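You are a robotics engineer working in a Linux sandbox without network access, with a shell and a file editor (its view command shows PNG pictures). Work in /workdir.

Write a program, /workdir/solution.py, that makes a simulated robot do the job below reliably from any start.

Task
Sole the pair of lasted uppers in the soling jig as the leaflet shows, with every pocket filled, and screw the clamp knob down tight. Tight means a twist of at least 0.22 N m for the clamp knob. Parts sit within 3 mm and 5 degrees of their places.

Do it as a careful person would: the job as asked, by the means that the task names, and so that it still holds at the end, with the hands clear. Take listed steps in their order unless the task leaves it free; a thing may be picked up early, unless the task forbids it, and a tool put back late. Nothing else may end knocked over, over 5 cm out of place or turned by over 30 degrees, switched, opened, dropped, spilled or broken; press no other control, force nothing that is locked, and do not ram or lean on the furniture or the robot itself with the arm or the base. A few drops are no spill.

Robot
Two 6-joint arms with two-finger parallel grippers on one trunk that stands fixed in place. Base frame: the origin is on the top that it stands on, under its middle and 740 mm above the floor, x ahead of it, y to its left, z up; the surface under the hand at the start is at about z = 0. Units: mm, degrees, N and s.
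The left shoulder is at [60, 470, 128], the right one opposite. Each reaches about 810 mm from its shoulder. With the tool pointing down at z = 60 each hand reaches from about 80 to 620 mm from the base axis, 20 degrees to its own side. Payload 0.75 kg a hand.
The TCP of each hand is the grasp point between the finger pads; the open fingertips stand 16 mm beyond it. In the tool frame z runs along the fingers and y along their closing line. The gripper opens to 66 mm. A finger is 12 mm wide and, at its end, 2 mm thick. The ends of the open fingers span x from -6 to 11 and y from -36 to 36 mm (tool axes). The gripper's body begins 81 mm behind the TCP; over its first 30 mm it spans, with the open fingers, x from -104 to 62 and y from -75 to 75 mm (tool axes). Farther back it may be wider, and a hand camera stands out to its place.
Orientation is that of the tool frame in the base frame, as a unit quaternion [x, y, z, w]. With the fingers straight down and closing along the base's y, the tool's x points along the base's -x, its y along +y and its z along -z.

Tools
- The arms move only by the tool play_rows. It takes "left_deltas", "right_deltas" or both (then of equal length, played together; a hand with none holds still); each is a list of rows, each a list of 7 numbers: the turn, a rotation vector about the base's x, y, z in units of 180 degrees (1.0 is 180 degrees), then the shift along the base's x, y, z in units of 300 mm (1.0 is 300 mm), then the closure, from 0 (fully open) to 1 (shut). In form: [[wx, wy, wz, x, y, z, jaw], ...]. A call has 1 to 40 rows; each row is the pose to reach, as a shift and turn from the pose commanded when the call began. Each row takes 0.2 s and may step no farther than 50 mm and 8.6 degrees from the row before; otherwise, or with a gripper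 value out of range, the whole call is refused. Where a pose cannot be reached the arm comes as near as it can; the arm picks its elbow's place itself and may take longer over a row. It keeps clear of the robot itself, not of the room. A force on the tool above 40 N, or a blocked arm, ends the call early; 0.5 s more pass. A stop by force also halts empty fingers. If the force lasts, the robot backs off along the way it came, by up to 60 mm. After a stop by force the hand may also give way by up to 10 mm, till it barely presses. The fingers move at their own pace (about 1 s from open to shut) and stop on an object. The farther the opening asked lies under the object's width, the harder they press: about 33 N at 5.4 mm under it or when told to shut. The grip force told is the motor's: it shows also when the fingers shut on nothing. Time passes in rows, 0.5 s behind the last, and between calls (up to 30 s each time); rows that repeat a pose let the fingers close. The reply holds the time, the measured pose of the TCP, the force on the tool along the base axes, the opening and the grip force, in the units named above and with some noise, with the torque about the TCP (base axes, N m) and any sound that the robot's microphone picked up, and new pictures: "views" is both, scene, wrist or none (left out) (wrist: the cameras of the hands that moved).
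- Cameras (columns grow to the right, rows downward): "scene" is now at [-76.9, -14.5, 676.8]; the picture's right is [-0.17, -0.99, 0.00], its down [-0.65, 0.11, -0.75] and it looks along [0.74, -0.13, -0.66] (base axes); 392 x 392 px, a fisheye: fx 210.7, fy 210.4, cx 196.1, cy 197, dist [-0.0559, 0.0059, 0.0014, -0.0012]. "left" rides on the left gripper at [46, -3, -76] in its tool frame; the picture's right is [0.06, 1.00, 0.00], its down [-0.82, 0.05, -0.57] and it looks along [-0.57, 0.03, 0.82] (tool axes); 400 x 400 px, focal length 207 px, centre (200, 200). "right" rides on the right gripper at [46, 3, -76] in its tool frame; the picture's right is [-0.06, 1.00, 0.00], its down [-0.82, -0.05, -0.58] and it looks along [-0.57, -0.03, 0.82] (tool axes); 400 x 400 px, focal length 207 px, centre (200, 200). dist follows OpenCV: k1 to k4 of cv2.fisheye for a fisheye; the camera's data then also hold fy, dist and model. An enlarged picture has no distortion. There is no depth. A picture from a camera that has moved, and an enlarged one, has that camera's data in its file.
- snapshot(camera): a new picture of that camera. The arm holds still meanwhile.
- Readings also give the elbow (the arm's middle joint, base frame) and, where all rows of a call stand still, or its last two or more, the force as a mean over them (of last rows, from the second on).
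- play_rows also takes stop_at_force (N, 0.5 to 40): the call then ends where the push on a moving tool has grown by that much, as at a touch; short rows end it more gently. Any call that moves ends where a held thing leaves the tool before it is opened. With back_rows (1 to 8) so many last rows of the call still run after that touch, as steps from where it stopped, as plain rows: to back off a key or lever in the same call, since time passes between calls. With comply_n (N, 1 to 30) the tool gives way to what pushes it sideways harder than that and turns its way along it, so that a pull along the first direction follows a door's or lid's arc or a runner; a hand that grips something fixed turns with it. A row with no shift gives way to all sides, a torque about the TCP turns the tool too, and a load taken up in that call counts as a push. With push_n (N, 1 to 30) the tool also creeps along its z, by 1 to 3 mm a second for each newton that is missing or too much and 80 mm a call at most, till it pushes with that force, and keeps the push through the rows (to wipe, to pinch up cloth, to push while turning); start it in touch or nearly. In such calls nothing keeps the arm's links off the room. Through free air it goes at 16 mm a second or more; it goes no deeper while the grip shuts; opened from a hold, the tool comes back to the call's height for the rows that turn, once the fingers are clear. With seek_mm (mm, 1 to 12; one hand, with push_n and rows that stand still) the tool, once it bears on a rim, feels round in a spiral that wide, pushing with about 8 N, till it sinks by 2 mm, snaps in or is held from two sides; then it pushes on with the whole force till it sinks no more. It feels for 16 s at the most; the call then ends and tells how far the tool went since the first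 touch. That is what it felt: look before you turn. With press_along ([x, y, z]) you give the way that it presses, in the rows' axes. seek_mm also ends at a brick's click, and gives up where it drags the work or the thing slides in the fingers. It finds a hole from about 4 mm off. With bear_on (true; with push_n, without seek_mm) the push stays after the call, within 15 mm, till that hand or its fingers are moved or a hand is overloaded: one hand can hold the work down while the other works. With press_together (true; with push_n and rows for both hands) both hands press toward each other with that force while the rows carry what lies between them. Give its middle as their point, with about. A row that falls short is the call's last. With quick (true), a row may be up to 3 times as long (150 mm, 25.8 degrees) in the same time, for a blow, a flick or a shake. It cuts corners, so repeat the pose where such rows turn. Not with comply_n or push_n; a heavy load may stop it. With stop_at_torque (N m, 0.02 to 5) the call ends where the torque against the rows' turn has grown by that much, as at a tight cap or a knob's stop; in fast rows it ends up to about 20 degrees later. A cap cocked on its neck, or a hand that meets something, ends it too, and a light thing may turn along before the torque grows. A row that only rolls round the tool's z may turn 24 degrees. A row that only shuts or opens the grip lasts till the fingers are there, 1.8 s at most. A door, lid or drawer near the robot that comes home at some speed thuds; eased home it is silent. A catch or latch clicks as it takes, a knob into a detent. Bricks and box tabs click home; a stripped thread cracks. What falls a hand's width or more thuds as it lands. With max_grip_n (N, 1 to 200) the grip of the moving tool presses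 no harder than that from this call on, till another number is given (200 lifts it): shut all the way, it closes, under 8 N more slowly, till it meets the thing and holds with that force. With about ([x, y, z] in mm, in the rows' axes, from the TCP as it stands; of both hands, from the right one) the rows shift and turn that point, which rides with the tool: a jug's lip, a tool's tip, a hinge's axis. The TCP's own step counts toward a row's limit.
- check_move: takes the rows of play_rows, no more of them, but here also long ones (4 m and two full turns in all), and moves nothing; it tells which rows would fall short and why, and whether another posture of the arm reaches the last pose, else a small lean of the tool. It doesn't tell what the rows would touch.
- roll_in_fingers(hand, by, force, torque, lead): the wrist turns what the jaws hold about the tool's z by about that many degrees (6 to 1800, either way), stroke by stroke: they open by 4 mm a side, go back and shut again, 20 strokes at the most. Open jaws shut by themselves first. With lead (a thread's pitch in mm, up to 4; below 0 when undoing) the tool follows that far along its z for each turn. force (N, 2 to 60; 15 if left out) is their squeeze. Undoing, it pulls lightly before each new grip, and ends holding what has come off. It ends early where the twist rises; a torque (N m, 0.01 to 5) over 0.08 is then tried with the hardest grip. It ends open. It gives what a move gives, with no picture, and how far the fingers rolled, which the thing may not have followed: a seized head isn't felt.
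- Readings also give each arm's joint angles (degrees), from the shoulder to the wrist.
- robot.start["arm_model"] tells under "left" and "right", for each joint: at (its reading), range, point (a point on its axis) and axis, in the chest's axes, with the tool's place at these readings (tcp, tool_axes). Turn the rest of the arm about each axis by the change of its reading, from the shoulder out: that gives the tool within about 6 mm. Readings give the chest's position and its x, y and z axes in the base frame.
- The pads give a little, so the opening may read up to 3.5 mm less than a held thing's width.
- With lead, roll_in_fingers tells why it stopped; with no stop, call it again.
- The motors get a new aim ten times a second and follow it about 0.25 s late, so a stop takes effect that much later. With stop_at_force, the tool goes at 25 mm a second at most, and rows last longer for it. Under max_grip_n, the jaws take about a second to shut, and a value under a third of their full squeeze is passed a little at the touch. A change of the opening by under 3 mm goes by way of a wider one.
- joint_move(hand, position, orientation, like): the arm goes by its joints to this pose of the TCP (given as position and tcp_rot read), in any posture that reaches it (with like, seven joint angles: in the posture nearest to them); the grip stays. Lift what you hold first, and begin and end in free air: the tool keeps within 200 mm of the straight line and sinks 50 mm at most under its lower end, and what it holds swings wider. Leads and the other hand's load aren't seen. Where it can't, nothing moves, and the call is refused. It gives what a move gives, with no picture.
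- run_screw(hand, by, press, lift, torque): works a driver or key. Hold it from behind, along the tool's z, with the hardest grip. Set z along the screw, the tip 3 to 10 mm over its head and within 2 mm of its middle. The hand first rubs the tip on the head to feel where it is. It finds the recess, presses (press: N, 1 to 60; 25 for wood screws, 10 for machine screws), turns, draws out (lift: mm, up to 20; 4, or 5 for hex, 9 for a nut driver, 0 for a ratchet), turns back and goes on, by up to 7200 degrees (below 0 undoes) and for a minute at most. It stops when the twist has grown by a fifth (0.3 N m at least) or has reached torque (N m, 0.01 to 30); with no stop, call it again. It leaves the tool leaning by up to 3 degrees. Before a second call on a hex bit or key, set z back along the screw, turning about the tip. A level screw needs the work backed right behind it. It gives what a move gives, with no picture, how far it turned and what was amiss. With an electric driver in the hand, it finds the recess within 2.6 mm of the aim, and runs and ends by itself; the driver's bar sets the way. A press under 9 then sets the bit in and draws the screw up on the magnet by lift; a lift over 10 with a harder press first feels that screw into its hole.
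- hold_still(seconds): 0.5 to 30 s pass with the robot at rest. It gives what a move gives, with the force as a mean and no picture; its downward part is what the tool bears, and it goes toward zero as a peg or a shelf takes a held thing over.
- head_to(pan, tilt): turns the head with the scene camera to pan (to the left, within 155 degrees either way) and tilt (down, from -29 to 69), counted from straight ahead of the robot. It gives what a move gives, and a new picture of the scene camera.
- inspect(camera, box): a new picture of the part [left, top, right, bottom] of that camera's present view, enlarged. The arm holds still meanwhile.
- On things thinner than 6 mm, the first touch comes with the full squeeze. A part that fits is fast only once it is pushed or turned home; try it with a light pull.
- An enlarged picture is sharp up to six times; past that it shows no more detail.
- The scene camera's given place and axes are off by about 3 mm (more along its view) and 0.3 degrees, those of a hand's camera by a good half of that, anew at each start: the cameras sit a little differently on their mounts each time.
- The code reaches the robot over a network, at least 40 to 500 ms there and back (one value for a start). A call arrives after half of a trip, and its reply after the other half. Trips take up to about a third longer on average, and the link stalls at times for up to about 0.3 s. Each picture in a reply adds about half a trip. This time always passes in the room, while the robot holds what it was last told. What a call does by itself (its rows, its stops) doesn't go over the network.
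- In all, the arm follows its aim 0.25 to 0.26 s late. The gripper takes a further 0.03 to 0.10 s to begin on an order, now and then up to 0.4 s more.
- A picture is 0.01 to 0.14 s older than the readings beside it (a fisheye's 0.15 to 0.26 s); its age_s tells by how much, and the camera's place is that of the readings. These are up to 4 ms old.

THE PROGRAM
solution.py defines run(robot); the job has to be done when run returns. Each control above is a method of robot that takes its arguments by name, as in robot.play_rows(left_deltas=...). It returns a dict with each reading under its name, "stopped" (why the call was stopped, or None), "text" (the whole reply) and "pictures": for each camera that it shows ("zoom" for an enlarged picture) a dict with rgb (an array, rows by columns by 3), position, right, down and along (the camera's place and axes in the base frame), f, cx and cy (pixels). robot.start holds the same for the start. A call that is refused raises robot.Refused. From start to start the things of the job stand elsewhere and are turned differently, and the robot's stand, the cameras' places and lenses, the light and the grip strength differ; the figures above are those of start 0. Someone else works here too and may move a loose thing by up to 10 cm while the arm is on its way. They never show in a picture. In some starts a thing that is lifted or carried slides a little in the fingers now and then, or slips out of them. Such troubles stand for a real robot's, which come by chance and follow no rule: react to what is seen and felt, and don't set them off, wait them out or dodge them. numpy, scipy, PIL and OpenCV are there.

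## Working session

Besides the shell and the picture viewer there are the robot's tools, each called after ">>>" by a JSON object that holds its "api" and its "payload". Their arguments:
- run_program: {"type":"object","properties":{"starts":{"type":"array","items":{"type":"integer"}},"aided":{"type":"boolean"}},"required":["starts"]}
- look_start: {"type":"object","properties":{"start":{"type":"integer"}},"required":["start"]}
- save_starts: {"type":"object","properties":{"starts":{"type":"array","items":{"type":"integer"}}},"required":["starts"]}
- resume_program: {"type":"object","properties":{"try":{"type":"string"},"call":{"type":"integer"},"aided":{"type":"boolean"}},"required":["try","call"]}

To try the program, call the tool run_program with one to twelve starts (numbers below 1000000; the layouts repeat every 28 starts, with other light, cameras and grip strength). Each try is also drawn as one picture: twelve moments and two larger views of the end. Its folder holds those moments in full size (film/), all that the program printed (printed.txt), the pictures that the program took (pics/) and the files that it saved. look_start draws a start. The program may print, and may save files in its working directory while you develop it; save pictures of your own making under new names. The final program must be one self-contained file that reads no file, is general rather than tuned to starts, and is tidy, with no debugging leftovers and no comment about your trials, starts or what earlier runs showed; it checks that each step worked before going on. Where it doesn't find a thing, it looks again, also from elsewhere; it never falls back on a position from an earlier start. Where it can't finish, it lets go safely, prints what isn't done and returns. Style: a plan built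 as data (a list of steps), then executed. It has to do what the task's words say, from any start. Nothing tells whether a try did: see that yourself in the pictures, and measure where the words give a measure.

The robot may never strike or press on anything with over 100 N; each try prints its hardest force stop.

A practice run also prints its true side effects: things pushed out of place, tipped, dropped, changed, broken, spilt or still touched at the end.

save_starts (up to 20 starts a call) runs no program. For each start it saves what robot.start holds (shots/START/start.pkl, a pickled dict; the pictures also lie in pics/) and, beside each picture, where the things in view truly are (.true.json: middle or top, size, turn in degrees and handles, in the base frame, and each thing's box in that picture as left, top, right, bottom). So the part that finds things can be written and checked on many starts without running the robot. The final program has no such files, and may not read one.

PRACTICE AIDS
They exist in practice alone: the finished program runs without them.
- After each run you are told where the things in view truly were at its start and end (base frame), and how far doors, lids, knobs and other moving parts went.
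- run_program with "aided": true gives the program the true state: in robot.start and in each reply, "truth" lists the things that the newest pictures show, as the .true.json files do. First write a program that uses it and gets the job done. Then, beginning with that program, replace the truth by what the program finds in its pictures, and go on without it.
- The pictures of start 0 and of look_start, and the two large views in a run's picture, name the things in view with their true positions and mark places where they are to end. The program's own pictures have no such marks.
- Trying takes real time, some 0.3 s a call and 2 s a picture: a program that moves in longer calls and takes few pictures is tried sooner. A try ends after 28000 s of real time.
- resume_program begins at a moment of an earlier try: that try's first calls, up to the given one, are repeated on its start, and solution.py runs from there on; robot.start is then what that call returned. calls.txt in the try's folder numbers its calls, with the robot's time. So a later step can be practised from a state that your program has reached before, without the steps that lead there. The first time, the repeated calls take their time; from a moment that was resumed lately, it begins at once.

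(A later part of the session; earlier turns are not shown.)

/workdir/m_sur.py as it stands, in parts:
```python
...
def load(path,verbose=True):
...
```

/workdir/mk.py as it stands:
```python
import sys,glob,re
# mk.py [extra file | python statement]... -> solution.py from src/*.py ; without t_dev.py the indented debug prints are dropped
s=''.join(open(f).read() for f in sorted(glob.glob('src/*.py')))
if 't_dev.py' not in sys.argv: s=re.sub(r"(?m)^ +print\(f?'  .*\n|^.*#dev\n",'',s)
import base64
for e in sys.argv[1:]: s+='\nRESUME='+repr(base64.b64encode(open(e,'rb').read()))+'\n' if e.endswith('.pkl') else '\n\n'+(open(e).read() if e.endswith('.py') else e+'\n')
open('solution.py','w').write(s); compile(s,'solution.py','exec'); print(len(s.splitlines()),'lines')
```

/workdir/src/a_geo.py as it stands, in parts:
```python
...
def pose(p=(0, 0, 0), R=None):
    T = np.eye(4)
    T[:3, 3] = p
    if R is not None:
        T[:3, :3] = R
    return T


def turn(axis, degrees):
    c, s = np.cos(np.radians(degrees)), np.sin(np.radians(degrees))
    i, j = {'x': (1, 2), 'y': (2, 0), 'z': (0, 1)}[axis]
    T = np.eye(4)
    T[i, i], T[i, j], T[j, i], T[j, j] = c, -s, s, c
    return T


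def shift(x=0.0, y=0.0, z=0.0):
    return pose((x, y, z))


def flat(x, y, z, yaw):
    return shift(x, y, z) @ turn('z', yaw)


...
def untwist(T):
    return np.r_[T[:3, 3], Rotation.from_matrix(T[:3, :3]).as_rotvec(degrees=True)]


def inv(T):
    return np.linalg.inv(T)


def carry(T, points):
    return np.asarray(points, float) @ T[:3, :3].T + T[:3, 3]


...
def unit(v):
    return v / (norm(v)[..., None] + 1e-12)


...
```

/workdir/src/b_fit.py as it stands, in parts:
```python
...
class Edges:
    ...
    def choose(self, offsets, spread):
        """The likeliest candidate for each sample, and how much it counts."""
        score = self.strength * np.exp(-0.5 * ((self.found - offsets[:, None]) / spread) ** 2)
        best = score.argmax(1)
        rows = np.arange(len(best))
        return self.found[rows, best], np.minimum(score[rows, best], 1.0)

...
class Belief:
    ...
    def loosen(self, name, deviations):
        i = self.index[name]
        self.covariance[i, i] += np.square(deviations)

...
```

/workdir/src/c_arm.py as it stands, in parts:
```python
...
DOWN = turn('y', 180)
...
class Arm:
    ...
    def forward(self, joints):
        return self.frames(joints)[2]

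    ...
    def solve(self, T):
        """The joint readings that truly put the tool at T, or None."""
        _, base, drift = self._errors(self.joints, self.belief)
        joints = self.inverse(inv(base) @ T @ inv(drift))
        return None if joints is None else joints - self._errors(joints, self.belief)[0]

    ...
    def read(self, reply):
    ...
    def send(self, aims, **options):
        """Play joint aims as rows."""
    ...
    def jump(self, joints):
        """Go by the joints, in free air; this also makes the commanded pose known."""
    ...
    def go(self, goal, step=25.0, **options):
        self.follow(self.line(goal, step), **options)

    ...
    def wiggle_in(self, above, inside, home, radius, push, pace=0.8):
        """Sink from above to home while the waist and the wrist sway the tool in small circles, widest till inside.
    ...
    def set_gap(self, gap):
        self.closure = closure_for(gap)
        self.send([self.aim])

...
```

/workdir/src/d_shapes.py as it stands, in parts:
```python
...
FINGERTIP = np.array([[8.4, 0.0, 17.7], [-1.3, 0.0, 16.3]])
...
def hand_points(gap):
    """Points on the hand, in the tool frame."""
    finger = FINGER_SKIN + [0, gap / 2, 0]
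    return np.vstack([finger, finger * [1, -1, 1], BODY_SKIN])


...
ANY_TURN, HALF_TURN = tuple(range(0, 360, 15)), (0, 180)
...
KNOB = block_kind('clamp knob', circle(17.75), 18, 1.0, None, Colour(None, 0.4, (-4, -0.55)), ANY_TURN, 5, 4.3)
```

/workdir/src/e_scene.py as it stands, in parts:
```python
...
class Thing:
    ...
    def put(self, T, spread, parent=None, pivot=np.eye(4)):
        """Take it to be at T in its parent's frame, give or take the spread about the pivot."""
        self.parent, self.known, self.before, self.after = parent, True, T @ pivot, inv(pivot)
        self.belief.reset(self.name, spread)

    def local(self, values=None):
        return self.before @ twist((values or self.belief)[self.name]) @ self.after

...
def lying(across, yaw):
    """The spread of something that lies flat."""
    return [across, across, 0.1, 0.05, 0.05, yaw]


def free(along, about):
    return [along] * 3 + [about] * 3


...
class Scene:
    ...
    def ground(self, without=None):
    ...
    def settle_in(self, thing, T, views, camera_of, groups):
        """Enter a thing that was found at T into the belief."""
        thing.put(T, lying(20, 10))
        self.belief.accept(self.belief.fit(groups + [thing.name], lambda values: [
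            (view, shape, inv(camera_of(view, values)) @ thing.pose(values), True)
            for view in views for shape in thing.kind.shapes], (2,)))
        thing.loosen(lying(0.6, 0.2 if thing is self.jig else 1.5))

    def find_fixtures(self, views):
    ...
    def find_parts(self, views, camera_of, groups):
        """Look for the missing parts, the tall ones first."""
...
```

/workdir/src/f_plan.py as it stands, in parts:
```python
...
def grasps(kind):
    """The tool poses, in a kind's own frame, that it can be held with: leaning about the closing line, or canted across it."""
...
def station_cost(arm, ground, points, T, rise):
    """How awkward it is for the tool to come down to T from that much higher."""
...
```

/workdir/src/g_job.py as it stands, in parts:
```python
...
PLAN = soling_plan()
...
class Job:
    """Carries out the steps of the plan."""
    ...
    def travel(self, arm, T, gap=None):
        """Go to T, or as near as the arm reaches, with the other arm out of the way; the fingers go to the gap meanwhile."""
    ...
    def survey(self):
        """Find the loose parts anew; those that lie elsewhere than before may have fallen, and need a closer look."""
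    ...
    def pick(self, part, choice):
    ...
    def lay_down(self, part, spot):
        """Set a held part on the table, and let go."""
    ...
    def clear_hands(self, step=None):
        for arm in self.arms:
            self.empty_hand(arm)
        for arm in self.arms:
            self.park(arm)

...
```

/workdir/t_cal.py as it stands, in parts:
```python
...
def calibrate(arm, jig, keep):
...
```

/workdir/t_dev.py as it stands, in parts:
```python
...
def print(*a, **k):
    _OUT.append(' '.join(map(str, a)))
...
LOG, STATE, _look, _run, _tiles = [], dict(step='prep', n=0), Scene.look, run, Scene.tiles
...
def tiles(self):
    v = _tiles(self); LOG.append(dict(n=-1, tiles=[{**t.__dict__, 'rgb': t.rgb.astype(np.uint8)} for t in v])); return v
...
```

```bash
cd /workdir && ls shots | tr '\n' ' '; python - <<'E'
import pickle,os
p='shots/22/start.pkl' if os.path.exists('shots/22/start.pkl') else 'shots/0/start.pkl'
d=pickle.load(open(p,'rb')); print(p, list(d))
import numpy as np, json
open('x_model.py','w').write('_MODEL = '+json.dumps(d['arm_model'],default=lambda a:np.asarray(a).tolist())+'\n')
E
cat > x_caught.py <<'E'
def _truth(rep):
    t = rep.get('truth') or []
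    t = t.get('things', t) if isinstance(t, dict) else t
    return [(x['name'][:5], x.get('centre'), x.get('tilt')) for x in t if isinstance(x, dict) and ('knob' in x.get('name', '') or 'bar' in x.get('name', ''))]
def _run(robot):
    last = {}
    snap = robot.snapshot
    def snapshot(**k):
        last['rep'] = snap(**k); return last['rep']
    robot.snapshot = snapshot
    print('keys', list(robot.start))
    start = dict(robot.hold_still(seconds=0.5)); start.setdefault('chest position', [0, 0, 128]); start['arm_model'] = robot.start.get('arm_model', _MODEL)
    start['pictures'] = {s: robot.snapshot(camera=s)['pictures'][s] for s in ('right', 'left')}
    cv2.imwrite('at721.png', start['pictures']['left']['rgb'][..., ::-1])
    print('at 721', _truth(last['rep']), start['left_position'], start['left_finger_gap'], start['right_finger_gap'])
    robot.start = start
    job = Job(robot); arm = job.arms[0]; arm.closure = 1.0
    side = unit(arm.forward(arm.joints)[:3, 1] * [1, 1, 0])
    for d in (5, -10, 5):
        r = robot.play_rows(left_deltas=[[0, 0, 0, *(side * d * s / 300), 1.0] for s in (0.25, 0.5, 0.75, 1)])
        robot.snapshot(camera='left'); print('raw', d, r['left_position'], r['left_wrist_force'], _truth(last['rep']))
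    arm.read(robot.play_rows(left_deltas=[[0, 0, 0, 0, 0, z / 300, 1.0] for z in (10, 20, 30, 40)])); arm.aim = arm.joints
    arm.jump(arm.solve(shift(270, 236, 230) @ DOWN)); arm.go(shift(270, 236, 50) @ DOWN); arm.go(shift(270, 236, 16) @ DOWN, 4); arm.set_gap(66); arm.go(shift(270, 236, 150) @ DOWN)
    scene = job.scene
    for a in job.arms: a.jump(job.rest(a))
    views = scene.tiles(); scene.find_fixtures(views)
    steps = [s for s in PLAN if s.kind]
    for s, p in zip(steps[:-1], scene.parts):
        p.put(s.seat, [0.7, 0.7, 0.3, 0.2, 0.2, 0.6], job.placed[s.base]); p.done = True; job.placed[s.name] = p
    scene.find_parts(views, scene.head_camera, ['head'])
    for a in job.arms: job.calibrate(a)
    step = steps[-1]; STATE['step'] = 'knob'
    for rnd in range(2):
      try:
        if rnd: job.failed_holds = {(job.arms[0], id(g)) for g in grasps(KNOB)}
        part, choice, spot = job.choose(step); job.pick(part, choice)
        arm, base, entry = choice.arm, job.placed[step.base], step.entry
        seat = step.seat @ turn('z', choice.place_turn)
        goal = lambda h: shift(z=h) @ base.pose() @ seat @ inv(part.local())
        def observe(slide):
            part.loosen(free(slide, 0)); job.observe(arm, [part, base], least=0.2)
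        where = lambda: untwist(inv(base.pose() @ seat) @ part.pose())[:3].round(1)
        job.travel(arm, goal(entry + 30)); observe(1.0)
        for probe, lat in ((0, 0), (0, 0), (2, 0), (-2, 0), (3.5, 0), (-3.5, 0), (5, 0), (-5, 0), (7, 0), (-7, 0), (1, 0), (-1, 0)):
            arm.go(goal(entry + 7), 8); observe(0.5)
            print('HOVER', where(), _truth(last['rep']), 'stop', round(entry - carry(inv(part.local()), FINGERTIP)[:, 2].min(), 1))
            aside = unit(arm.pose()[:3, 0] * [1, 1, 0]) * probe
            arm.wiggle_in(*(shift(*aside) @ goal(h) for h in (entry + 2, entry - 6, -2.5)), 1.8, 4, 0.8)
            observe(0.5); print('PROBE', probe, where(), arm.force, _truth(last['rep']))
            rest = arm.aim; here = arm.forward(arm.joints)[:2, 3]
            J = np.array([arm.forward(arm.joints + s)[:2, 3] - here for s in 0.1 * np.eye(6)]).T / 0.1
            W = np.diag([1, 0, 0, 0.3, 1, 0]); sway = W @ J.T @ inv(J @ W @ J.T)
            for axis in (1, 0):
                way = sway @ unit(arm.pose()[:2, axis])
                for d in (5, -5):
                    arm.send(list(np.linspace(arm.aim, rest + d * way, 6)[1:])); blind = where(); observe(0.3)
                    print('  SWAY', 'xy'[axis], d, blind, where(), arm.force, _truth(last['rep'])[-1:])
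                arm.send(list(np.linspace(arm.aim, rest, 4)[1:]))
            observe(0.3); print('  AFTER', where(), _truth(last['rep']))
        arm.go(goal(entry + 15), 8)
        job.lay_down(part, min((flat(230, 0, 0, t) for t in ANY_TURN), key=lambda s: station_cost(arm, scene.ground(part), hand_points(45), s @ inv(part.local()), 30)))
      except Trouble as e:
        print('trouble', e); job.clear_hands(); job.survey()
    job.clear_hands()
E
python mk.py t_dev.py x_model.py x_caught.py; grep -n "truth" *.py | grep -v "^solution\|x_caught" | head -5
```

```text
0 1 10 11 12 13 14 15 16 17 18 19 2 3 4 5 6 7 8 9 shots/0/start.pkl ['stopped', 'text', 'clock', 'left_position', 'left_tcp_rot', 'left_wrist_force', 'left_torque', 'left_finger_gap', 'left_finger_force', 'left_joint angles', 'left_elbow', 'right_position', 'right_tcp_rot', 'right_wrist_force', 'right_torque', 'right_finger_gap', 'right_finger_force', 'right_joint angles', 'right_elbow', 'chest position', 'chest axes', 'head pan, tilt', 'pictures', 'arm_model']
2149 lines
t_col.py:4:    b=Belief(); arms={s:Arm(robot,s,b) for s in('left','right')}; SG={'left':1,'right':-1}; truth={}
t_col.py:10:        for t in robot.head_to(pan=pan,tilt=50)['truth']: truth[t['name'],tuple(t['centre'])]=t
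t_col.py:12:    for t in sorted(truth.values(),key=lambda t:t['centre'][1]):
t_sur.py:3:    b=Belief(); arms={s:Arm(robot,s,b) for s in('left','right')}; SG={'left':1,'right':-1}; truth={}
t_sur.py:5:    for t in robot.start['truth']: truth[t['name'],tuple(t['centre'])]=t
```

>>> {"api": "save_starts", "payload": {"starts": [22]}}

```text
shots/22: start.pkl, pics/000_scene.true.json, pics/000_right.true.json, pics/000_left.true.json
```

```bash
cd /workdir && python - <<'E'
import pickle,os
d=pickle.load(open('shots/22/start.pkl','rb'))
import numpy as np, json
open('x_model.py','w').write('_MODEL = '+json.dumps(d['arm_model'],default=lambda a:np.asarray(a).tolist())+'\n'); print(d['chest position'])
E
python mk.py t_dev.py x_model.py x_caught.py
```

```text
[-0.2, 0.1, 127.9]
2149 lines
```

>>> {"api": "resume_program", "payload": {"try": "046_start22", "call": 721, "aided": true}}

```text
start 22: the program crashed; ended at 2036 s after 0 calls; force stops 0; side effects: sj knob is still touched; picture: runs/049_start22/film.png
truly, at the start (base frame, mm): left outsole middle [437.0, 174.0, 5.0], turned 0.0 degrees; left midsole middle [564.0, 325.0, 11.0], turned 174.0 degrees; lasted left upper middle [554.0, 410.0, 41.0], turned 175.0 degrees; cushion pad middle [292.0, -197.0, 5.0], turned 33.0 degrees; cushion pad middle [461.0, 116.0, 5.0], turned -3.0 degrees; cushion pad middle [254.0, 77.0, 5.0], turned 176.0 degrees; heel light middle [297.0, 185.0, 5.0], turned -132.0 degrees; arch shank middle [248.0, 179.0, 5.0], turned 22.0 degrees; press cap middle [345.0, 456.0, 9.0], turned 89.0 degrees; right outsole middle [227.0, -304.0, 5.0], turned -138.0 degrees; right midsole middle [408.0, -306.0, 11.0], turned 151.0 degrees; lasted right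 upper middle [484.0, -421.0, 41.0], turned -5.0 degrees; cushion pad middle [366.0, -175.0, 5.0], turned -168.0 degrees; heel light middle [644.0, -308.0, 5.0], turned 173.0 degrees; arch shank middle [341.0, -421.0, 5.0], turned 56.0 degrees; press cap middle [170.0, 12.0, 9.0], turned -2.0 degrees
truly, at the end (base frame, mm): left midsole middle [413.0, 40.0, 27.0], turned 0.0 degrees; lasted left upper middle [413.0, 40.0, 73.0], turned 0.0 degrees; cushion pad middle [264.0, -156.0, 5.0], turned 168.0 degrees; press cap middle [370.0, 41.0, 116.0], turned 180.0 degrees; right outsole middle [408.0, -37.0, 22.0], turned 16.0 degrees; right midsole middle [428.0, -102.0, 29.0], turned -11.0 degrees; lasted right upper middle [416.0, -75.0, 77.0], turned -2.0 degrees; press cap middle [371.0, -73.0, 119.0], turned -2.0 degrees; press bar middle [369.0, -20.0, 133.0], turned 90.0 degrees; clamp knob middle [366.0, -16.0, 163.0], turned -30.0 degrees; soling leaflet middle [640.0, -29.0, 133.0], turned -92.0 degrees
st):
  File "<frozen runpy>", line 203, in _run_module_as_main
  File "<frozen runpy>", line 88, in _run_code
          ~~~~~~~~~~~~~~^^^^^^^^^^^^^^^
  File "<frozen runpy>", line 294, in run_path
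  File "<frozen runpy>", line 98, in _run_module_code
  File "<frozen runpy>", line 88, in _run_code
  File "solution.py", line 2083, in <module>
    _MODEL = {"left": {"at": [51.19, 15.62, 0.0, 58.81, 0.05, 106.16, 51.13], "range": [[-175.0, 175.0], [-104.0, 70.0], [0.0, 0.0], [2.0, 178.0], [-175.0, 175.0], [-105.0, 126.0], [-175.0, 175.0]], "point": [[60.0, 470.0, -48.0], [60.0, 470.0, 0.0], [60.0, 470.0, 0.0], [146.6, 362.4, 272.9], [267.3, 212.2, 326.6], [327.7, 137.2, 353.4], [327.0, 138.0, 248.7]], "axis": [[0.0, 0.0, -1.0], [0.7792, 0.6268, 0.0], [0.0, 0.0, 0.0], [0.7792, 0.6268, 0.0], [-0.6038, 0.7506, -0.2684], [0.7793, 0.6266, -0.0009], [0.0071, -0.0074, 0.9999]], "slides": [false, false, false, false, false, false, false], "tcp": [326.4, 138.7, 153.7], "tool_axes": [[-1.0, 0.0004, 0.0063], [0.0005, 1.0, 0.0074], [-0.0063, 0.0074, -1.0]]}, "right": {"at": [60.48, 19.72, 0.0, 52.79, 0.0, 108.22, 60.37], "range": [[-175.0, 175.0], [-104.0, 70.0], [0.0, 0.0], [2.0, 178.0], [-175.0, 175.0], [-105.0, 126.0], [-175.0, 175.0]], "point": [[60.0, -470.0, -48.0], [60.0, -470.0, 0.0], [60.0, -470.0, 0.0], [137.5, -333.1, 262.4], [231.5, -167.2, 322.5], [278.5, -84.2, 352.5], [277.8, -85.3, 247.8]], "axis": [[0.0, 0.0, 1.0], [-0.8702, 0.4928, 0.0], [0.0, 0.0, 0.0], [-0.8702, 0.4928, 0.0], [0.47, 0.8299, 0.3006], [-0.8702, 0.4928, 0.0], [-0.0062, -0.0111, -0.9999]], "slides": [false, false, false, false, false, false, false], "tcp": [277.3, -86.4, 152.8], "tool_axes": [[-1.0, -0.0011, 0.0054], [-0.0011, 0.9999, -0.011], [-0.0054, -0.0111, -0.9999]]}}
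                                                                                                                                                                                                                                                                                                                                                                                                                                                                                                                                                                    ^^^^^
NameError: name 'false' is not defined. Did you mean: 'False'?
```

```bash
cd /workdir && sed -i 's/false/False/g' x_model.py && python mk.py t_dev.py x_model.py x_caught.py && python -c "
import runpy; runpy.run_path('solution.py'); print('loads')"
```

```text
2149 lines
loads
```

>>> {"api": "resume_program", "payload": {"try": "046_start22", "call": 721, "aided": true}}

```text
start 22: the program ran to its end; ended at 2069 s after 24 calls; force stops 0; side effects: none; picture: runs/050_start22/film.png
truly, at the start (base frame, mm): left outsole middle [437.0, 174.0, 5.0], turned 0.0 degrees; left midsole middle [564.0, 325.0, 11.0], turned 174.0 degrees; lasted left upper middle [554.0, 410.0, 41.0], turned 175.0 degrees; cushion pad middle [292.0, -197.0, 5.0], turned 33.0 degrees; cushion pad middle [461.0, 116.0, 5.0], turned -3.0 degrees; cushion pad middle [254.0, 77.0, 5.0], turned 176.0 degrees; heel light middle [297.0, 185.0, 5.0], turned -132.0 degrees; arch shank middle [248.0, 179.0, 5.0], turned 22.0 degrees; press cap middle [345.0, 456.0, 9.0], turned 89.0 degrees; right outsole middle [227.0, -304.0, 5.0], turned -138.0 degrees; right midsole middle [408.0, -306.0, 11.0], turned 151.0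 degrees; lasted right upper middle [484.0, -421.0, 41.0], turned -5.0 degrees; cushion pad middle [366.0, -175.0, 5.0], turned -168.0 degrees; heel light middle [644.0, -308.0, 5.0], turned 173.0 degrees; arch shank middle [341.0, -421.0, 5.0], turned 56.0 degrees; press cap middle [170.0, 12.0, 9.0], turned -2.0 degrees
truly, at the end (base frame, mm): left midsole middle [413.0, 40.0, 27.0], turned 0.0 degrees; lasted left upper middle [413.0, 40.0, 73.0], turned 0.0 degrees; cushion pad middle [264.0, -156.0, 5.0], turned 168.0 degrees; press cap middle [370.0, 41.0, 116.0], turned 180.0 degrees; right outsole middle [408.0, -37.0, 22.0], turned 16.0 degrees; right midsole middle [428.0, -102.0, 29.0], turned -11.0 degrees; lasted right upper middle [416.0, -75.0, 77.0], turned -2.0 degrees; press cap middle [371.0, -73.0, 119.0], turned -2.0 degrees; press bar middle [369.0, -20.0, 133.0], turned 90.0 degrees; clamp knob middle [269.0, 239.0, 9.0], turned 32.0 degrees
9 65.9
raw 5 [368.1, -17.3, 188.2] [3.7, -7.9, 5.9] [('press', [369.0, -20.0, 133.0], 2), ('clamp', [371.0, -14.0, 169.0], 1)]
raw -10 [361.9, -21.4, 188.1] [2.6, -3.5, 1.9] [('press', [369.0, -20.0, 133.0], 2), ('clamp', [365.0, -18.0, 169.0], 1)]
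raw 5 [363.5, -20.0, 187.7] [-2.7, 2.7, -2.3] [('press', [369.0, -20.0, 133.0], 2), ('clamp', [367.0, -17.0, 169.0], 1)]
, 0, 0, yaw) for yaw in range(-12, 13, 4)], [80, 80, 8], 120)
    ~~~~^^^^^^^^^^^^^^^^^^^^^^^^^^^^^^^^^^^^^^^^^^^^^^^^^^^^^^^^^^^^^^^^^^^^^^^^^^^^^^^^^^^^^^^^^^^^^
  File "solution.py", line 1164, in best
    raise Trouble(f'the {thing.name} was not found')
<run_path>.Trouble: the jig was not found

END calls 24 t 2065.0 real 41
```

```bash
cd /workdir && cut -c1-400 runs/050_start22/out.txt | head -12; python - <<'E'
import pickle,numpy as np
L=pickle.load(open('runs/047_start22/log.pkl','rb'))
l=[x for x in L if x['n']>0][-1]
for n in('jig','leaflet'):
    T=l['things'][n][1]; print(n,T[:3,3].round(1),np.degrees(np.arctan2(T[1,0],T[0,0])).round(2))
E
```

```text
keys ['stopped', 'text', 'clock', 'left_position', 'left_tcp_rot', 'left_wrist_force', 'left_torque', 'left_finger_gap', 'left_finger_force', 'left_joint angles', 'left_elbow', 'right_position', 'right_tcp_rot', 'right_wrist_force', 'right_torque', 'right_finger_gap', 'right_finger_force', 'right_joint angles', 'right_elbow', 'chest position', 'chest axes', 'head pan, tilt', 'taken', 'truth', 'pic
at 721 [('press', [369.0, -20.0, 133.0], 2), ('clamp', [366.0, -16.0, 164.0], 1)] [363.6, -19.1, 182.0] 34.9 65.9
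raw 5 [368.1, -17.3, 188.2] [3.7, -7.9, 5.9] [('press', [369.0, -20.0, 133.0], 2), ('clamp', [371.0, -14.0, 169.0], 1)]
raw -10 [361.9, -21.4, 188.1] [2.6, -3.5, 1.9] [('press', [369.0, -20.0, 133.0], 2), ('clamp', [365.0, -18.0, 169.0], 1)]
raw 5 [363.5, -20.0, 187.7] [-2.7, 2.7, -2.3] [('press', [369.0, -20.0, 133.0], 2), ('clamp', [367.0, -17.0, 169.0], 1)]
  gap 66.0 -> 66.2 0.0N z 24.5 F [-1.34  1.55 -1.63]
CRASH Traceback (most recent call last):
  File "solution.py", line 2075, in run
    else: _run(robot)
          ~~~~^^^^^^^
  File "solution.py", line 2111, in _run
    views = scene.tiles(); scene.find_fixtures(views)
jig [ 4.02e+02 -2.27e+01 -1.00e-01] -0.0
leaflet [ 5.359e+02 -3.130e+01 -3.000e-01] -2.51
```

View /workdir/runs/046_start22/film.png

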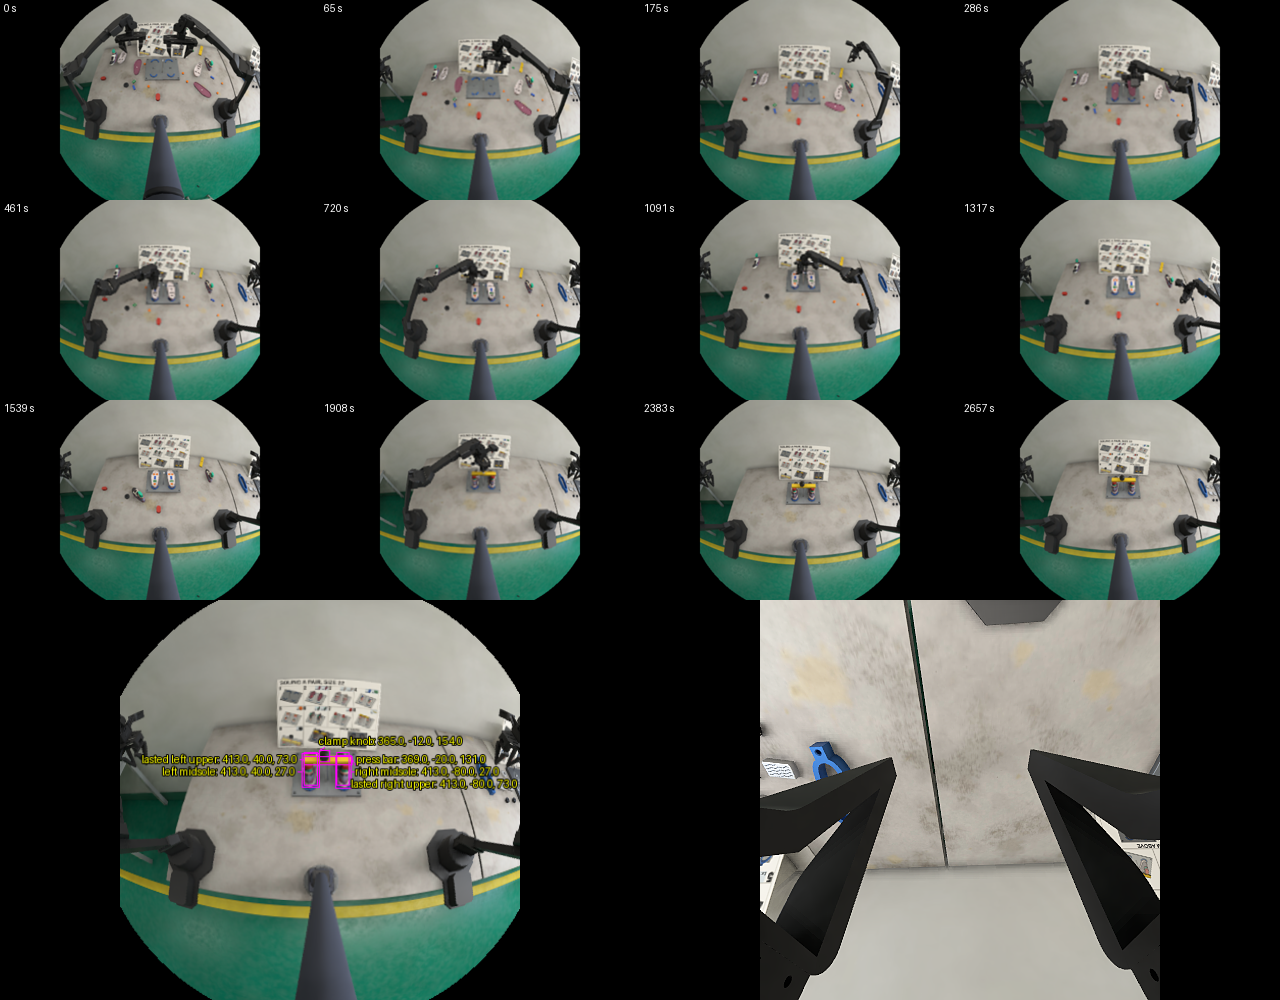

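```bash
cd /workdir && python - <<'E'
s=open('x_caught.py').read()
s=s.replace("scene.find_fixtures(views)","scene.settle_in(scene.jig, flat(408, -21, 0, 0), views[4:5], scene.head_camera, []); scene.leaflet.put(flat(541, -29, 0, -2.5), lying(1, 1)); print('jig', scene.jig.pose()[:3, 3])")
s=s.replace("    scene.find_parts(views","    for p in scene.parts[:-1]:\n        if any(job.placed.get(s.name) is p and s.side == 'right' for s in steps): p.loosen(free(3, 3))\n    scene.find_parts(views")
open('x_caught.py','w').write(s)
E
python mk.py t_dev.py x_model.py x_caught.py "VERBOSE=False"
```

```text
2154 lines
```

>>> {"api": "resume_program", "payload": {"try": "046_start22", "call": 721, "aided": true}}

```text
start 22: the program ran to its end; ended at 3654 s after 440 calls; force stops 0; side effects: none; picture: runs/051_start22/film.png
truly, at the start (base frame, mm): left outsole middle [437.0, 174.0, 5.0], turned 0.0 degrees; left midsole middle [564.0, 325.0, 11.0], turned 174.0 degrees; lasted left upper middle [554.0, 410.0, 41.0], turned 175.0 degrees; cushion pad middle [292.0, -197.0, 5.0], turned 33.0 degrees; cushion pad middle [461.0, 116.0, 5.0], turned -3.0 degrees; cushion pad middle [254.0, 77.0, 5.0], turned 176.0 degrees; heel light middle [297.0, 185.0, 5.0], turned -132.0 degrees; arch shank middle [248.0, 179.0, 5.0], turned 22.0 degrees; press cap middle [345.0, 456.0, 9.0], turned 89.0 degrees; right outsole middle [227.0, -304.0, 5.0], turned -138.0 degrees; right midsole middle [408.0, -306.0, 11.0], turned 151.0 degrees; lasted right upper middle [484.0, -421.0, 41.0], turned -5.0 degrees; cushion pad middle [366.0, -175.0, 5.0], turned -168.0 degrees; heel light middle [644.0, -308.0, 5.0], turned 173.0 degrees; arch shank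 middle [341.0, -421.0, 5.0], turned 56.0 degrees; press cap middle [170.0, 12.0, 9.0], turned -2.0 degrees
truly, at the end (base frame, mm): left outsole middle [413.0, 40.0, 16.0], turned 0.0 degrees; left midsole middle [413.0, 40.0, 27.0], turned 0.0 degrees; lasted left upper middle [413.0, 40.0, 73.0], turned 0.0 degrees; cushion pad middle [264.0, -156.0, 5.0], turned 168.0 degrees; press cap middle [370.0, 41.0, 116.0], turned 180.0 degrees; right outsole middle [408.0, -37.0, 22.0], turned 16.0 degrees; right midsole middle [428.0, -102.0, 29.0], turned -11.0 degrees; lasted right upper middle [416.0, -75.0, 77.0], turned -2.0 degrees; cushion pad middle [464.0, -109.0, 40.0], turned 172.0 degrees; arch shank middle [432.0, -105.0, 30.0], turned -11.0 degrees; press cap middle [371.0, -73.0, 119.0], turned -2.0 degrees; press bar middle [369.0, -20.0, 133.0], turned 90.0 degrees; clamp knob middle [237.0, 9.0, 9.0], turned 148.0 degrees
[ 1.3 -0.6 16. ] [('press', [369.0, -20.0, 133.0], 2), ('clamp', [367.0, -21.0, 169.0], 0)] stop -0.5
PROBE -7 [6.3 2.7 8.7] [-5.1 -8.1 -5.9] [('press', [369.0, -20.0, 133.0], 2), ('clamp', [371.0, -26.0, 162.0], 1)]
HOVER [-1.   2.3 13.5] [('press', [369.0, -20.0, 133.0], 2), ('clamp', [370.0, -18.0, 167.0], 1)] stop -0.4
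PROBE 1 [-1.4  0.2  7.9] [-4.8 -9.2 -5.6] [('press', [369.0, -20.0, 133.0], 2), ('clamp', [368.0, -18.0, 161.0], 1)]
HOVER [-1.4 -0.9 12.5] [('press', [369.0, -20.0, 133.0], 2), ('clamp', [367.0, -18.0, 165.0], 0)] stop -0.3
PROBE -1 [-0.1  0.3  5.1] [-4.1 -8.7 -6.4] [('press', [369.0, -20.0, 133.0], 2), ('clamp', [368.0, -19.0, 158.0], 1)]
END calls 440 t 3653.6 real 2371
```

```bash
cd /workdir && d=$(ls -d runs/05* | tail -1); echo $d; sed -e "s/('press', [^)]*), //; s/\.0\([],]\)/\1/g; s/'clamp', //" $d/out.txt | cut -c1-160 | tail -n +6
```

```text
runs/051_start22
  gap 66.0 -> 66.0 0.2N z 24.2 F [-1.02  1.51 -1.36]
jig [407.79 -21.71   0.01]
  found: missing [] raised []
  choice clamp knob 19 [262. 233.] left cost 3.4 w 36 lean 12 
  gap 0.0 -> 36.1 19.6N z 20.4 F [0.73 0.68 6.07]
HOVER [ 0.3  0.1 10. ] [([367, -20, 163], 1)] stop 3.1
PROBE 0 [-0.6 -0.7  4.7] [-6.5  8.9 -6.2] [([369, -20, 158], 0)]
  SWAY y 5 [0.2 0.6 5.2] [0.3 0.8 5.6] [-2.3  3.3 -5.8] [([367, -19, 160], 0)]
  SWAY y -5 [-1.6 -5.4 12.3] [-1.4 -5.7 11.9] [ 4.  -7.1  3.5] [([374, -21, 165], 2)]
  SWAY x 5 [-3.8 -4.3 14. ] [-3.9 -4.4 13.9] [ 1.9 -2.   3.1] [([372, -23, 167], 2)]
  SWAY x -5 [ 2.7 -1.1  8.7] [ 2.9 -0.6  8.5] [-3.7  3.4 -3.6] [([369, -17, 162], 0)]
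  AFTER [ 1.2 -2.4 10.1] [([371, -19, 163], 1)]
HOVER [-0.9 -1.8 14.6] [([370, -20, 168], 0)] stop 3.0
PROBE 0 [-0.7 -0.4  4.7] [-4.9  6.9 -6.2] [([369, -20, 158], 0)]
  SWAY y 5 [-0.   0.2  4.7] [0.1 0.2 4.6] [-2.6  6.2 -9.8] [([368, -19, 158], 0)]
  SWAY y -5 [-1.  -0.8  2.9] [-0.6 -4.4  2.7] [ 3.9 -7.   2.1] [([369, -20, 156], 1)]
  SWAY x 5 [-5.6 -1.7  9. ] [-5.4 -4.8  8.9] [ 12.5 -14.8  10.1] [([370, -25, 162], 2)]
  SWAY x -5 [0.9 3.8 9.1] [1.1 3.1 9.1] [ 5.2 -8.3  2.7] [([365, -18, 162], 0)]
  AFTER [-1.2  1.  12.9] [([367, -20, 166], 1)]
HOVER [-1.5  0.5 15.7] [([368, -21, 169], 0)] stop 3.2
PROBE 2 [-0.5 -0.4  2.1] [-3.8  6.5 -6.5] [([368, -20, 155], 1)]
  SWAY y 5 [-0.9  3.7  4.7] [-0.2  0.1  4.4] [ 6.9 -6.7 -0.6] [([368, -20, 157], 1)]
  SWAY y -5 [-1.9  2.   7.7] [-1.4 -1.8  7.5] [-2.7  3.5 -1.5] [([370, -21, 161], 1)]
  SWAY x 5 [-7.5  3.9 11.2] [-7.   0.1 10.7] [ 7.6 -9.8  5.2] [([368, -26, 164], 2)]
  SWAY x -5 [2.3 7.  9.3] [2.8 3.  9.2] [-6.5  7.5 -4.7] [([365, -17, 162], 0)]
  AFTER [0.2 1.8 9.8] [([366, -19, 163], 1)]
HOVER [ 0.1 -0.7 15. ] [([369, -19, 168], 0)] stop 3.1
PROBE -2 [-0.2 -0.4  1.7] [-2.4  4.3 -7.6] [([368, -19, 154], 0)]
  SWAY y 5 [0.2 3.8 3.3] [0.3 0.2 3.1] [-1.2  2.6 -7.7] [([368, -19, 156], 1)]
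  SWAY y -5 [-0.7  2.5  4.5] [-0.1 -1.3  4.4] [ 0.7 -2.9 -1.3] [([369, -19, 157], 2)]
  SWAY x 5 [-1.8  2.9  4.1] [-1.  -1.   3.8] [-0.2  1.7 -0.5] [([369, -20, 157], 2)]
  SWAY x -5 [0.9 4.1 3.8] [0.6 4.  3.8] [ -3.1   2.2 -11.6] [([368, -18, 157], 6)]
  AFTER [0.8 0.1 5.9] [([368, -19, 159], 7)]
HOVER [ 1.  -2.3 13. ] [([371, -19, 166], 6)] stop 2.5
PROBE 3.5 [-3.2 -1.2 12.1] [-8.5 12.7 -7.9] [([369, -22, 165], 1)]
  SWAY y 5 [-3.3  1.7  8.8] [-2.9 -1.7  8.8] [ 3.8 -5.   1.7] [([366, -22, 162], 1)]
  SWAY y -5 [-3.5 -2.3 10.4] [-3.7 -2.5 10.5] [-6.8  9.9 -4.6] [([371, -23, 163], 1)]
  SWAY x 5 [-8.8 -2.8 12.5] [-8.8 -2.7 12.5] [ 6.7 -9.9  5.1] [([371, -27, 165], 1)]
  SWAY x -5 [-0.6  1.9  9.1] [-0.4  1.8  9.1] [-5.2  7.8 -5.2] [([366, -19, 161], 2)]
  AFTER [-2.6 -0.4  9. ] [([368, -22, 161], 1)]
HOVER [-0.6  0.9 13.5] [([367, -19, 166], 2)] stop 3.8
PROBE -3.5 [ 4.6 -1.2 12.3] [-8.6 11.5 -6. ] [([369, -14, 165], 1)]
  SWAY y 5 [ 3.9  5.5 10. ] [ 3.9  5.2 10.2] [ 2.3 -3.1  1.2] [([366, -15, 162], 1)]
  SWAY y -5 [ 2.8 -0.7 14.8] [ 3.5 -4.3 14.6] [-4.9  7.3 -1.8] [([372, -15, 167], 1)]
  SWAY x 5 [-0.4  1.7 13.8] [-0.5  1.  14.1] [-2.2  6.5 -2.2] [([370, -19, 166], 1)]
  SWAY x -5 [ 6.7  3.2 11.1] [ 7.8  0.8 10.6] [-2.3  2.5 -2.1] [([367, -11, 163], 1)]
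  AFTER [ 5.  -1.7 11.4] [([369, -14, 164], 1)]
HOVER [ 0.4 -3.8 13.8] [([372, -19, 166], 2)] stop 3.9
PROBE 5 [-3.1 -1.9 14.2] [-9.9 13.6 -7.2] [([369, -22, 167], 1)]
  SWAY y 5 [-3.3  5.2 10.2] [-2.8  2.  10. ] [-2.6  5.5 -2.5] [([366, -22, 162], 2)]
  SWAY y -5 [-6.3 -1.3 12. ] [-5.7 -5.1 11.9] [ 5.4 -7.6  4.2] [([373, -24, 164], 1)]
  SWAY x 5 [-8.5  1.9 12.3] [-8.6  1.6 12.7] [-2.5  5.9 -2.4] [([369, -27, 164], 2)]
  SWAY x -5 [-1.1  4.8 10.5] [-0.9  2.  10.5] [-9.1 12.  -7.5] [([366, -20, 163], 2)]
  AFTER [-3.1 -2.3 12.6] [([369, -22, 164], 2)]
HOVER [-0.5 -0.7 21.9] [([369, -19, 174], 2)] stop 4.0
PROBE -5 [ 7.  -2.  11.8] [-10.3  14.4  -6.8] [([370, -12, 164], 1)]
  SWAY y 5 [ 5.8  4.8 10.1] [6.5 1.  9.7] [ 5.8 -6.2  4.9] [([367, -12, 162], 1)]
  SWAY y -5 [ 6.3 -0.9 12.8] [ 6.6 -4.7 12.8] [-11.   14.6  -5.6] [([372, -12, 165], 1)]
  SWAY x 5 [ 2.7  0.2 12.8] [ 2.9 -3.3 12.8] [-9.7 14.3 -6. ] [([371, -16, 165], 2)]
  SWAY x -5 [8.3 3.8 9.7] [8.7 0.3 9.3] [-5.3  4.1 -1.2] [([367, -10, 162], 1)]
  AFTER [ 7.6 -2.4  9.7] [([370, -11, 162], 1)]
HOVER [ 2.  -5.2 10.3] [([373, -17, 163], 1)] stop 4.0
PROBE 7 [-4.6 -2.2 10.5] [-10.4  15.4  -6.5] [([370, -23, 163], 1)]
  SWAY y 5 [-4.8 -1.3  9.5] [-4.2 -4.4  9.1] [ 12.6 -16.8  11.5] [([369, -23, 161], 1)]
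  SWAY y -5 [-4.8 -3.7 10.9] [-5.1 -4.4 10.9] [-7.4  9.2 -3.4] [([372, -24, 163], 2)]
  SWAY x 5 [-9.3 -3.7 13.8] [-9.5 -3.4 14.2] [-10.4  15.4  -5.6] [([371, -28, 166], 2)]
  SWAY x -5 [-5.5 -0.4  9.3] [-5.2 -0.3  9.2] [  9.  -14.2   8.1] [([368, -24, 161], 1)]
  AFTER [-3.6 -1.  11.7] [([369, -24, 165], 1)]
HOVER [-0.2 -0.9  9.4] [([369, -19, 162], 1)] stop 3.9
PROBE -7 [ 8.1 -0.  10.3] [-7.4 10.5 -6.1] [([367, -11, 163], 1)]
  SWAY y 5 [ 7.3  5.8 11.3] [ 7.9  2.4 10.4] [ 2.3 -1.1 -0.1] [([365, -11, 163], 1)]
  SWAY y -5 [ 6.6  0.7 14. ] [ 7.4 -3.4 13.8] [-1.6  1.6  0.1] [([371, -12, 166], 1)]
  SWAY x 5 [ 2.8  3.3 11.4] [ 3.4 -0.4 11.2] [-0.2  2.9 -1.5] [([368, -15, 163], 2)]
  SWAY x -5 [10.3  4.5  9.7] [10.9  1.   9.6] [-2.1  2.3 -2.1] [([367, -8, 162], 1)]
  AFTER [ 8.4 -0.5 11.8] [([368, -10, 164], 1)]
HOVER [ 2.8 -4.7 13.5] [([373, -16, 166], 1)] stop 4.0
PROBE 1 [ 0.  -0.5  5.8] [-7.2  8.8 -7.1] [([368, -19, 158], 1)]
  SWAY y 5 [0.8 4.2 9.1] [1.  1.  8.6] [-0.5  2.7 -2.4] [([367, -18, 161], 1)]
  SWAY y -5 [-3.   1.2 10.8] [-2.4 -2.8 10.4] [ 4.4 -9.9  5.6] [([370, -21, 163], 2)]
  SWAY x 5 [-3.5  3.2  9.4] [-3.3 -0.7  9.2] [ 5.2 -5.1  7.6] [([368, -22, 161], 2)]
  SWAY x -5 [0.6 4.5 8.9] [1.1 1.  8.8] [ 2.3 -6.1  0.8] [([367, -18, 161], 1)]
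  AFTER [ 0.6 -0.5  9.3] [([368, -19, 162], 1)]
HOVER [-0.6 -1.8 14.3] [([370, -20, 167], 1)] stop 3.6
PROBE -1 [ 0.  -0.3  2.4] [-3.2  3.7 -6.3] [([368, -19, 155], 1)]
  SWAY y 5 [1.1 0.  4.2] [ 1.5 -3.6  3.5] [ 14.1 -19.5   6.5] [([368, -19, 156], 1)]
  SWAY y -5 [ 0.7 -1.2  6.2] [ 1.1 -4.8  6. ] [-3.7  4.  -3.4] [([369, -20, 158], 2)]
  SWAY x 5 [-0.5 -0.9  5.7] [-0.4 -4.5  5.5] [ 6.2 -6.7  4.9] [([369, -21, 158], 1)]
  SWAY x -5 [3.1 0.7 8.3] [2.4 0.8 8.1] [-3.9  4.8 -4.6] [([367, -17, 161], 5)]
  AFTER [ 1.1 -4.7  9.5] [([369, -19, 162], 6)]
  gap 44.5 -> 44.6 0.1N z 26.0 F [ 1.64 -3.6   1.15]
  choice clamp knob 19 [230.   0.] right cost 2.9 w 36 lean 6 
  gap 0.0 -> 35.9 20.3N z 22.8 F [1.11 2.37 6.27]
HOVER [-0.1  1.  12.8] [([369, -20, 166], 0)] stop -0.6
PROBE 0 [0.5 0.3 3.6] [-4.5 -5.8 -6.9] [([368, -20, 157], 0)]
  SWAY y 5 [-0.6  1.2  6.1] [-1.2  1.5  6.3] [1.  5.5 0.2] [([369, -19, 159], 1)]
  SWAY y -5 [ 1.4 -0.8  7.3] [ 1.3 -0.4  7.4] [-1.3 -6.2 -5.5] [([367, -21, 160], 0)]
  SWAY x 5 [-3.2 -0.4 10.4] [-3.9  0.2 10.6] [-3.8 -5.5 -2.2] [([368, -16, 163], 1)]
  SWAY x -5 [ 2.1 -1.5  7.8] [ 1.4 -0.2  8.1] [ 1.4  1.9 -2.6] [([367, -22, 161], 0)]
  AFTER [ 1.5  0.  11.4] [([368, -22, 164], 0)]
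HOVER [-0.6 -0.9 13.9] [([367, -19, 167], 0)] stop -0.1
PROBE 0 [0.3 0.3 3.9] [-5.4 -7.2 -6.9] [([368, -20, 157], 0)]
  SWAY y 5 [-0.  -0.   3.9] [-0.7  1.2  3.6] [ 8.2 12.9  7.6] [([369, -19, 156], 1)]
  SWAY y -5 [ 1.3 -1.2  6.3] [ 0.3 -0.   6.7] [ 2.9 -0.5 -4.1] [([368, -20, 160], 1)]
  SWAY x 5 [-1.1 -0.8  8.1] [-1.9  0.6  8.1] [3.1 2.8 4.3] [([368, -18, 161], 1)]
  SWAY x -5 [ 3.8 -4.4  8.5] [ 3.4 -3.2  8.7] [-6.6 -8.3 -5.1] [([365, -23, 162], 0)]
  AFTER [ 0.2 -0.4  8.7] [([367, -20, 162], 1)]
HOVER [-0.2  0.4 13. ] [([368, -19, 166], 0)] stop -0.3
PROBE 2 [-1.   0.8 11.7] [ -8.2 -13.5  -7.1] [([369, -19, 165], 1)]
  SWAY y 5 [-2.8  3.1 14.5] [-3.9  3.9 14.6] [-1.3 -0.8  0.3] [([371, -16, 167], 2)]
  SWAY y -5 [-1.8 -3.9 12.3] [-2.4 -2.9 12.4] [1.8 0.8 1.2] [([365, -17, 165], 1)]
  SWAY x 5 [-4.5 -0.5 11.9] [-5.4  0.5 11.9] [-0.2 -3.  -0.7] [([368, -14, 165], 2)]
  SWAY x -5 [ 1.5 -2.8 10.3] [ 0.8 -1.7 10.5] [2.4 6.2 2.2] [([366, -20, 163], 0)]
  AFTER [ 0.2 -0.4 11.2] [([367, -20, 164], 1)]
HOVER [-1.3 -0.1 13.9] [([368, -18, 167], 0)] stop -0.5
PROBE -2 [0.8 0.2 2.2] [-4.9 -6.  -7.1] [([368, -20, 155], 0)]
  SWAY y 5 [0.8 1.1 6.7] [-0.   1.6  7.1] [-8.2 -9.1 -6.6] [([369, -20, 159], 0)]
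  SWAY y -5 [ 1.8 -1.1  7.4] [ 1.2 -0.1  7.8] [ 3.   0.3 -1.9] [([368, -21, 160], 0)]
  SWAY x 5 [-1.  -0.2  9.9] [-1.8  1.1 10.2] [-3.3 -4.6 -1.9] [([369, -18, 163], 1)]
  SWAY x -5 [ 3.3 -0.5  8.8] [2.4 0.1 8.8] [5.9 9.3 1.9] [([368, -22, 161], 0)]
  AFTER [ 3.1 -0.3  9.1] [([367, -23, 162], 0)]
HOVER [-0.1  2.8 13.3] [([371, -19, 166], 1)] stop -0.3
PROBE 3.5 [-1.4  0.7  7.8] [-6.  -9.8 -5.9] [([368, -18, 161], 1)]
  SWAY y 5 [-2.4  0.6 12.2] [-2.4  0.9 12.1] [ -9.  -11.8  -5.2] [([370, -16, 166], 1)]
  SWAY y -5 [-2.2 -3.7  9.3] [-2.  -3.9  9.3] [5.2 7.2 1.9] [([364, -17, 162], 0)]
  SWAY x 5 [-7.1 -0.7 10.9] [-8.1  0.4 11.1] [3.7 4.4 1.6] [([368, -12, 164], 2)]
  SWAY x -5 [ 1.  -2.5  9.6] [ 0.1 -1.6 10.1] [-0.6  0.8 -1.7] [([366, -20, 163], 1)]
  AFTER [-1.4 -0.8 10.5] [([367, -18, 163], 1)]
HOVER [-1.2  0.6 13.1] [([369, -18, 166], 1)] stop -0.2
PROBE -3.5 [ 4.6 -0.1  9. ] [-5.6 -9.3 -6.6] [([368, -24, 162], 1)]
  SWAY y 5 [ 3.8  1.2 13.6] [ 2.7  3.  13.6] [-4.9 -5.6 -1.9] [([371, -23, 166], 2)]
  SWAY y -5 [ 3.8 -5.  11. ] [ 3.2 -4.2 11.1] [4.1 5.3 1.4] [([364, -23, 164], 1)]
  SWAY x 5 [ 0.9 -1.  11.1] [-0.2  0.2 11.4] [ -5.9 -10.4  -4.7] [([368, -20, 164], 2)]
  SWAY x -5 [ 6.8 -2.9  9.7] [ 6.3 -1.4  9.7] [3.2 5.1 1.1] [([366, -26, 163], 0)]
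  AFTER [ 5.5 -1.  12.7] [([367, -25, 165], 1)]
HOVER [ 0.9  2.3 13. ] [([370, -20, 166], 1)] stop -0.4
PROBE 5 [-4.6  1.1  9.9] [-5.1 -8.7 -5.1] [([369, -15, 163], 1)]
  SWAY y 5 [-4.5  3.1 10.7] [-5.   3.8 10.8] [-1.  -2.2 -1. ] [([372, -14, 164], 2)]
  SWAY y -5 [-5.1 -2.9  9.1] [-5.  -3.2  9.2] [3.2 4.8 0.1] [([364, -15, 162], 1)]
  SWAY x 5 [-8.4 -1.3 12. ] [-9.2  0.  12.3] [-5.6 -8.5 -4. ] [([368, -11, 165], 2)]
  SWAY x -5 [ 0.3 -2.3 10.4] [-0.2 -1.5 10.5] [ -8.  -11.8  -6.4] [([367, -19, 163], 1)]
  AFTER [-4.8  1.2 12.5] [([369, -15, 165], 1)]
HOVER [-1.2  0.8 14.1] [([369, -18, 167], 0)] stop -0.2
PROBE -5 [5.5 1.  8.7] [-3.1 -4.6 -3.7] [([369, -25, 162], 1)]
  SWAY y 5 [ 4.7  2.8 12.9] [ 3.8  4.4 13. ] [4.6 8.2 5.2] [([372, -23, 166], 2)]
  SWAY y -5 [ 5.  -4.5 10.2] [ 4.3 -3.2 10.1] [5.9 7.1 2.1] [([365, -24, 163], 1)]
  SWAY x 5 [ 3.1 -1.  11.2] [ 2.1  0.2 11.4] [-4.8 -7.6 -3.6] [([368, -22, 164], 2)]
  SWAY x -5 [10.  -3.1  9.4] [ 9.3 -2.1  9.8] [-7.4 -8.5 -5.7] [([366, -29, 163], 1)]
  AFTER [ 7.4  0.  10.8] [([368, -27, 164], 1)]
HOVER [ 0.4  2.2 14.7] [([370, -19, 168], 1)] stop -0.5
PROBE 7 [-6.2 -0.9  8.8] [ -6.4 -11.1  -7.6] [([367, -13, 162], 1)]
  SWAY y 5 [-8.6  1.6 14.5] [-8.9  2.  14.5] [0.5 1.9 1. ] [([370, -11, 167], 2)]
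  SWAY y -5 [-6.7 -5.  13.1] [-7.5 -4.1 13.3] [-0.3 -1.  -0.3] [([364, -12, 166], 1)]
  SWAY x 5 [-12.   -1.5  16. ] [-13.1  -0.1  16. ] [2.9 3.5 3.3] [([368, -7, 169], 3)]
  SWAY x -5 [-4.6 -3.2 12.3] [-5.  -2.6 12.3] [4.9 8.6 3.4] [([365, -14, 165], 1)]
  AFTER [-7.9  0.  15.8] [([368, -12, 169], 2)]
HOVER [ 1.3 -0.6 16. ] [([367, -21, 169], 0)] stop -0.5
PROBE -7 [6.3 2.7 8.7] [-5.1 -8.1 -5.9] [([371, -26, 162], 1)]
  SWAY y 5 [5.6 4.3 9.9] [ 4.5  5.9 10.2] [2.  3.6 1.7] [([374, -24, 163], 2)]
  SWAY y -5 [7.8 0.  8.2] [ 6.3 -0.8  8.3] [ 2.3  0.4 -0.3] [([367, -26, 162], 1)]
  SWAY x 5 [1.6 1.6 8.9] [0.5 2.9 8.9] [7.1 9.9 4.5] [([371, -20, 162], 3)]
  SWAY x -5 [ 8.3 -1.5  8.5] [ 8.  -0.3  8.6] [-3.  -2.4 -3. ] [([368, -27, 162], 1)]
  AFTER [ 6.8  2.3 11.4] [([370, -26, 164], 2)]
HOVER [-1.   2.3 13.5] [([370, -18, 167], 1)] stop -0.4
PROBE 1 [-1.4  0.2  7.9] [-4.8 -9.2 -5.6] [([368, -18, 161], 1)]
  SWAY y 5 [-1.8  1.3 10. ] [-2.5  2.4 10.5] [ -7.9 -10.7  -5.6] [([370, -17, 163], 2)]
  SWAY y -5 [ 0.2 -2.4  8.4] [-0.6 -1.5  8.6] [ 0.6 -2.4 -2.2] [([366, -19, 161], 1)]
  SWAY x 5 [-4.5 -0.6 10.9] [-5.4  0.6 10.8] [-2.6 -4.6 -2.1] [([368, -14, 164], 2)]
  SWAY x -5 [-1.5 -3.3  8.6] [-1.8 -2.2  8.8] [ 8.  14.   5.9] [([366, -18, 161], 1)]
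  AFTER [-0.9 -1.5  9.2] [([366, -19, 162], 1)]
HOVER [-1.4 -0.9 12.5] [([367, -18, 165], 0)] stop -0.3
PROBE -1 [-0.1  0.3  5.1] [-4.1 -8.7 -6.4] [([368, -19, 158], 1)]
  SWAY y 5 [-1.   2.2  8.7] [-1.9  3.4  8.9] [ 6.8 12.   5.4] [([371, -18, 162], 2)]
  SWAY y -5 [ 0.4 -2.4  8.1] [-0.5 -1.3  8.2] [10.5 14.4  6.4] [([366, -19, 161], 1)]
  SWAY x 5 [-4.   0.4 11. ] [-4.9  1.5 11.4] [7.1 9.6 4.8] [([369, -15, 164], 3)]
  SWAY x -5 [ 4.  -2.5  9.5] [ 3.4 -1.4  9.5] [-3.1 -3.5 -3.4] [([366, -23, 162], 1)]
  AFTER [ 0.1  0.6 11.1] [([369, -20, 164], 2)]
  gap 44.5 -> 44.2 0.0N z 19.0 F [-0.45 -0.13  4.95]
END calls 440 t 3653.6 real 2371
```

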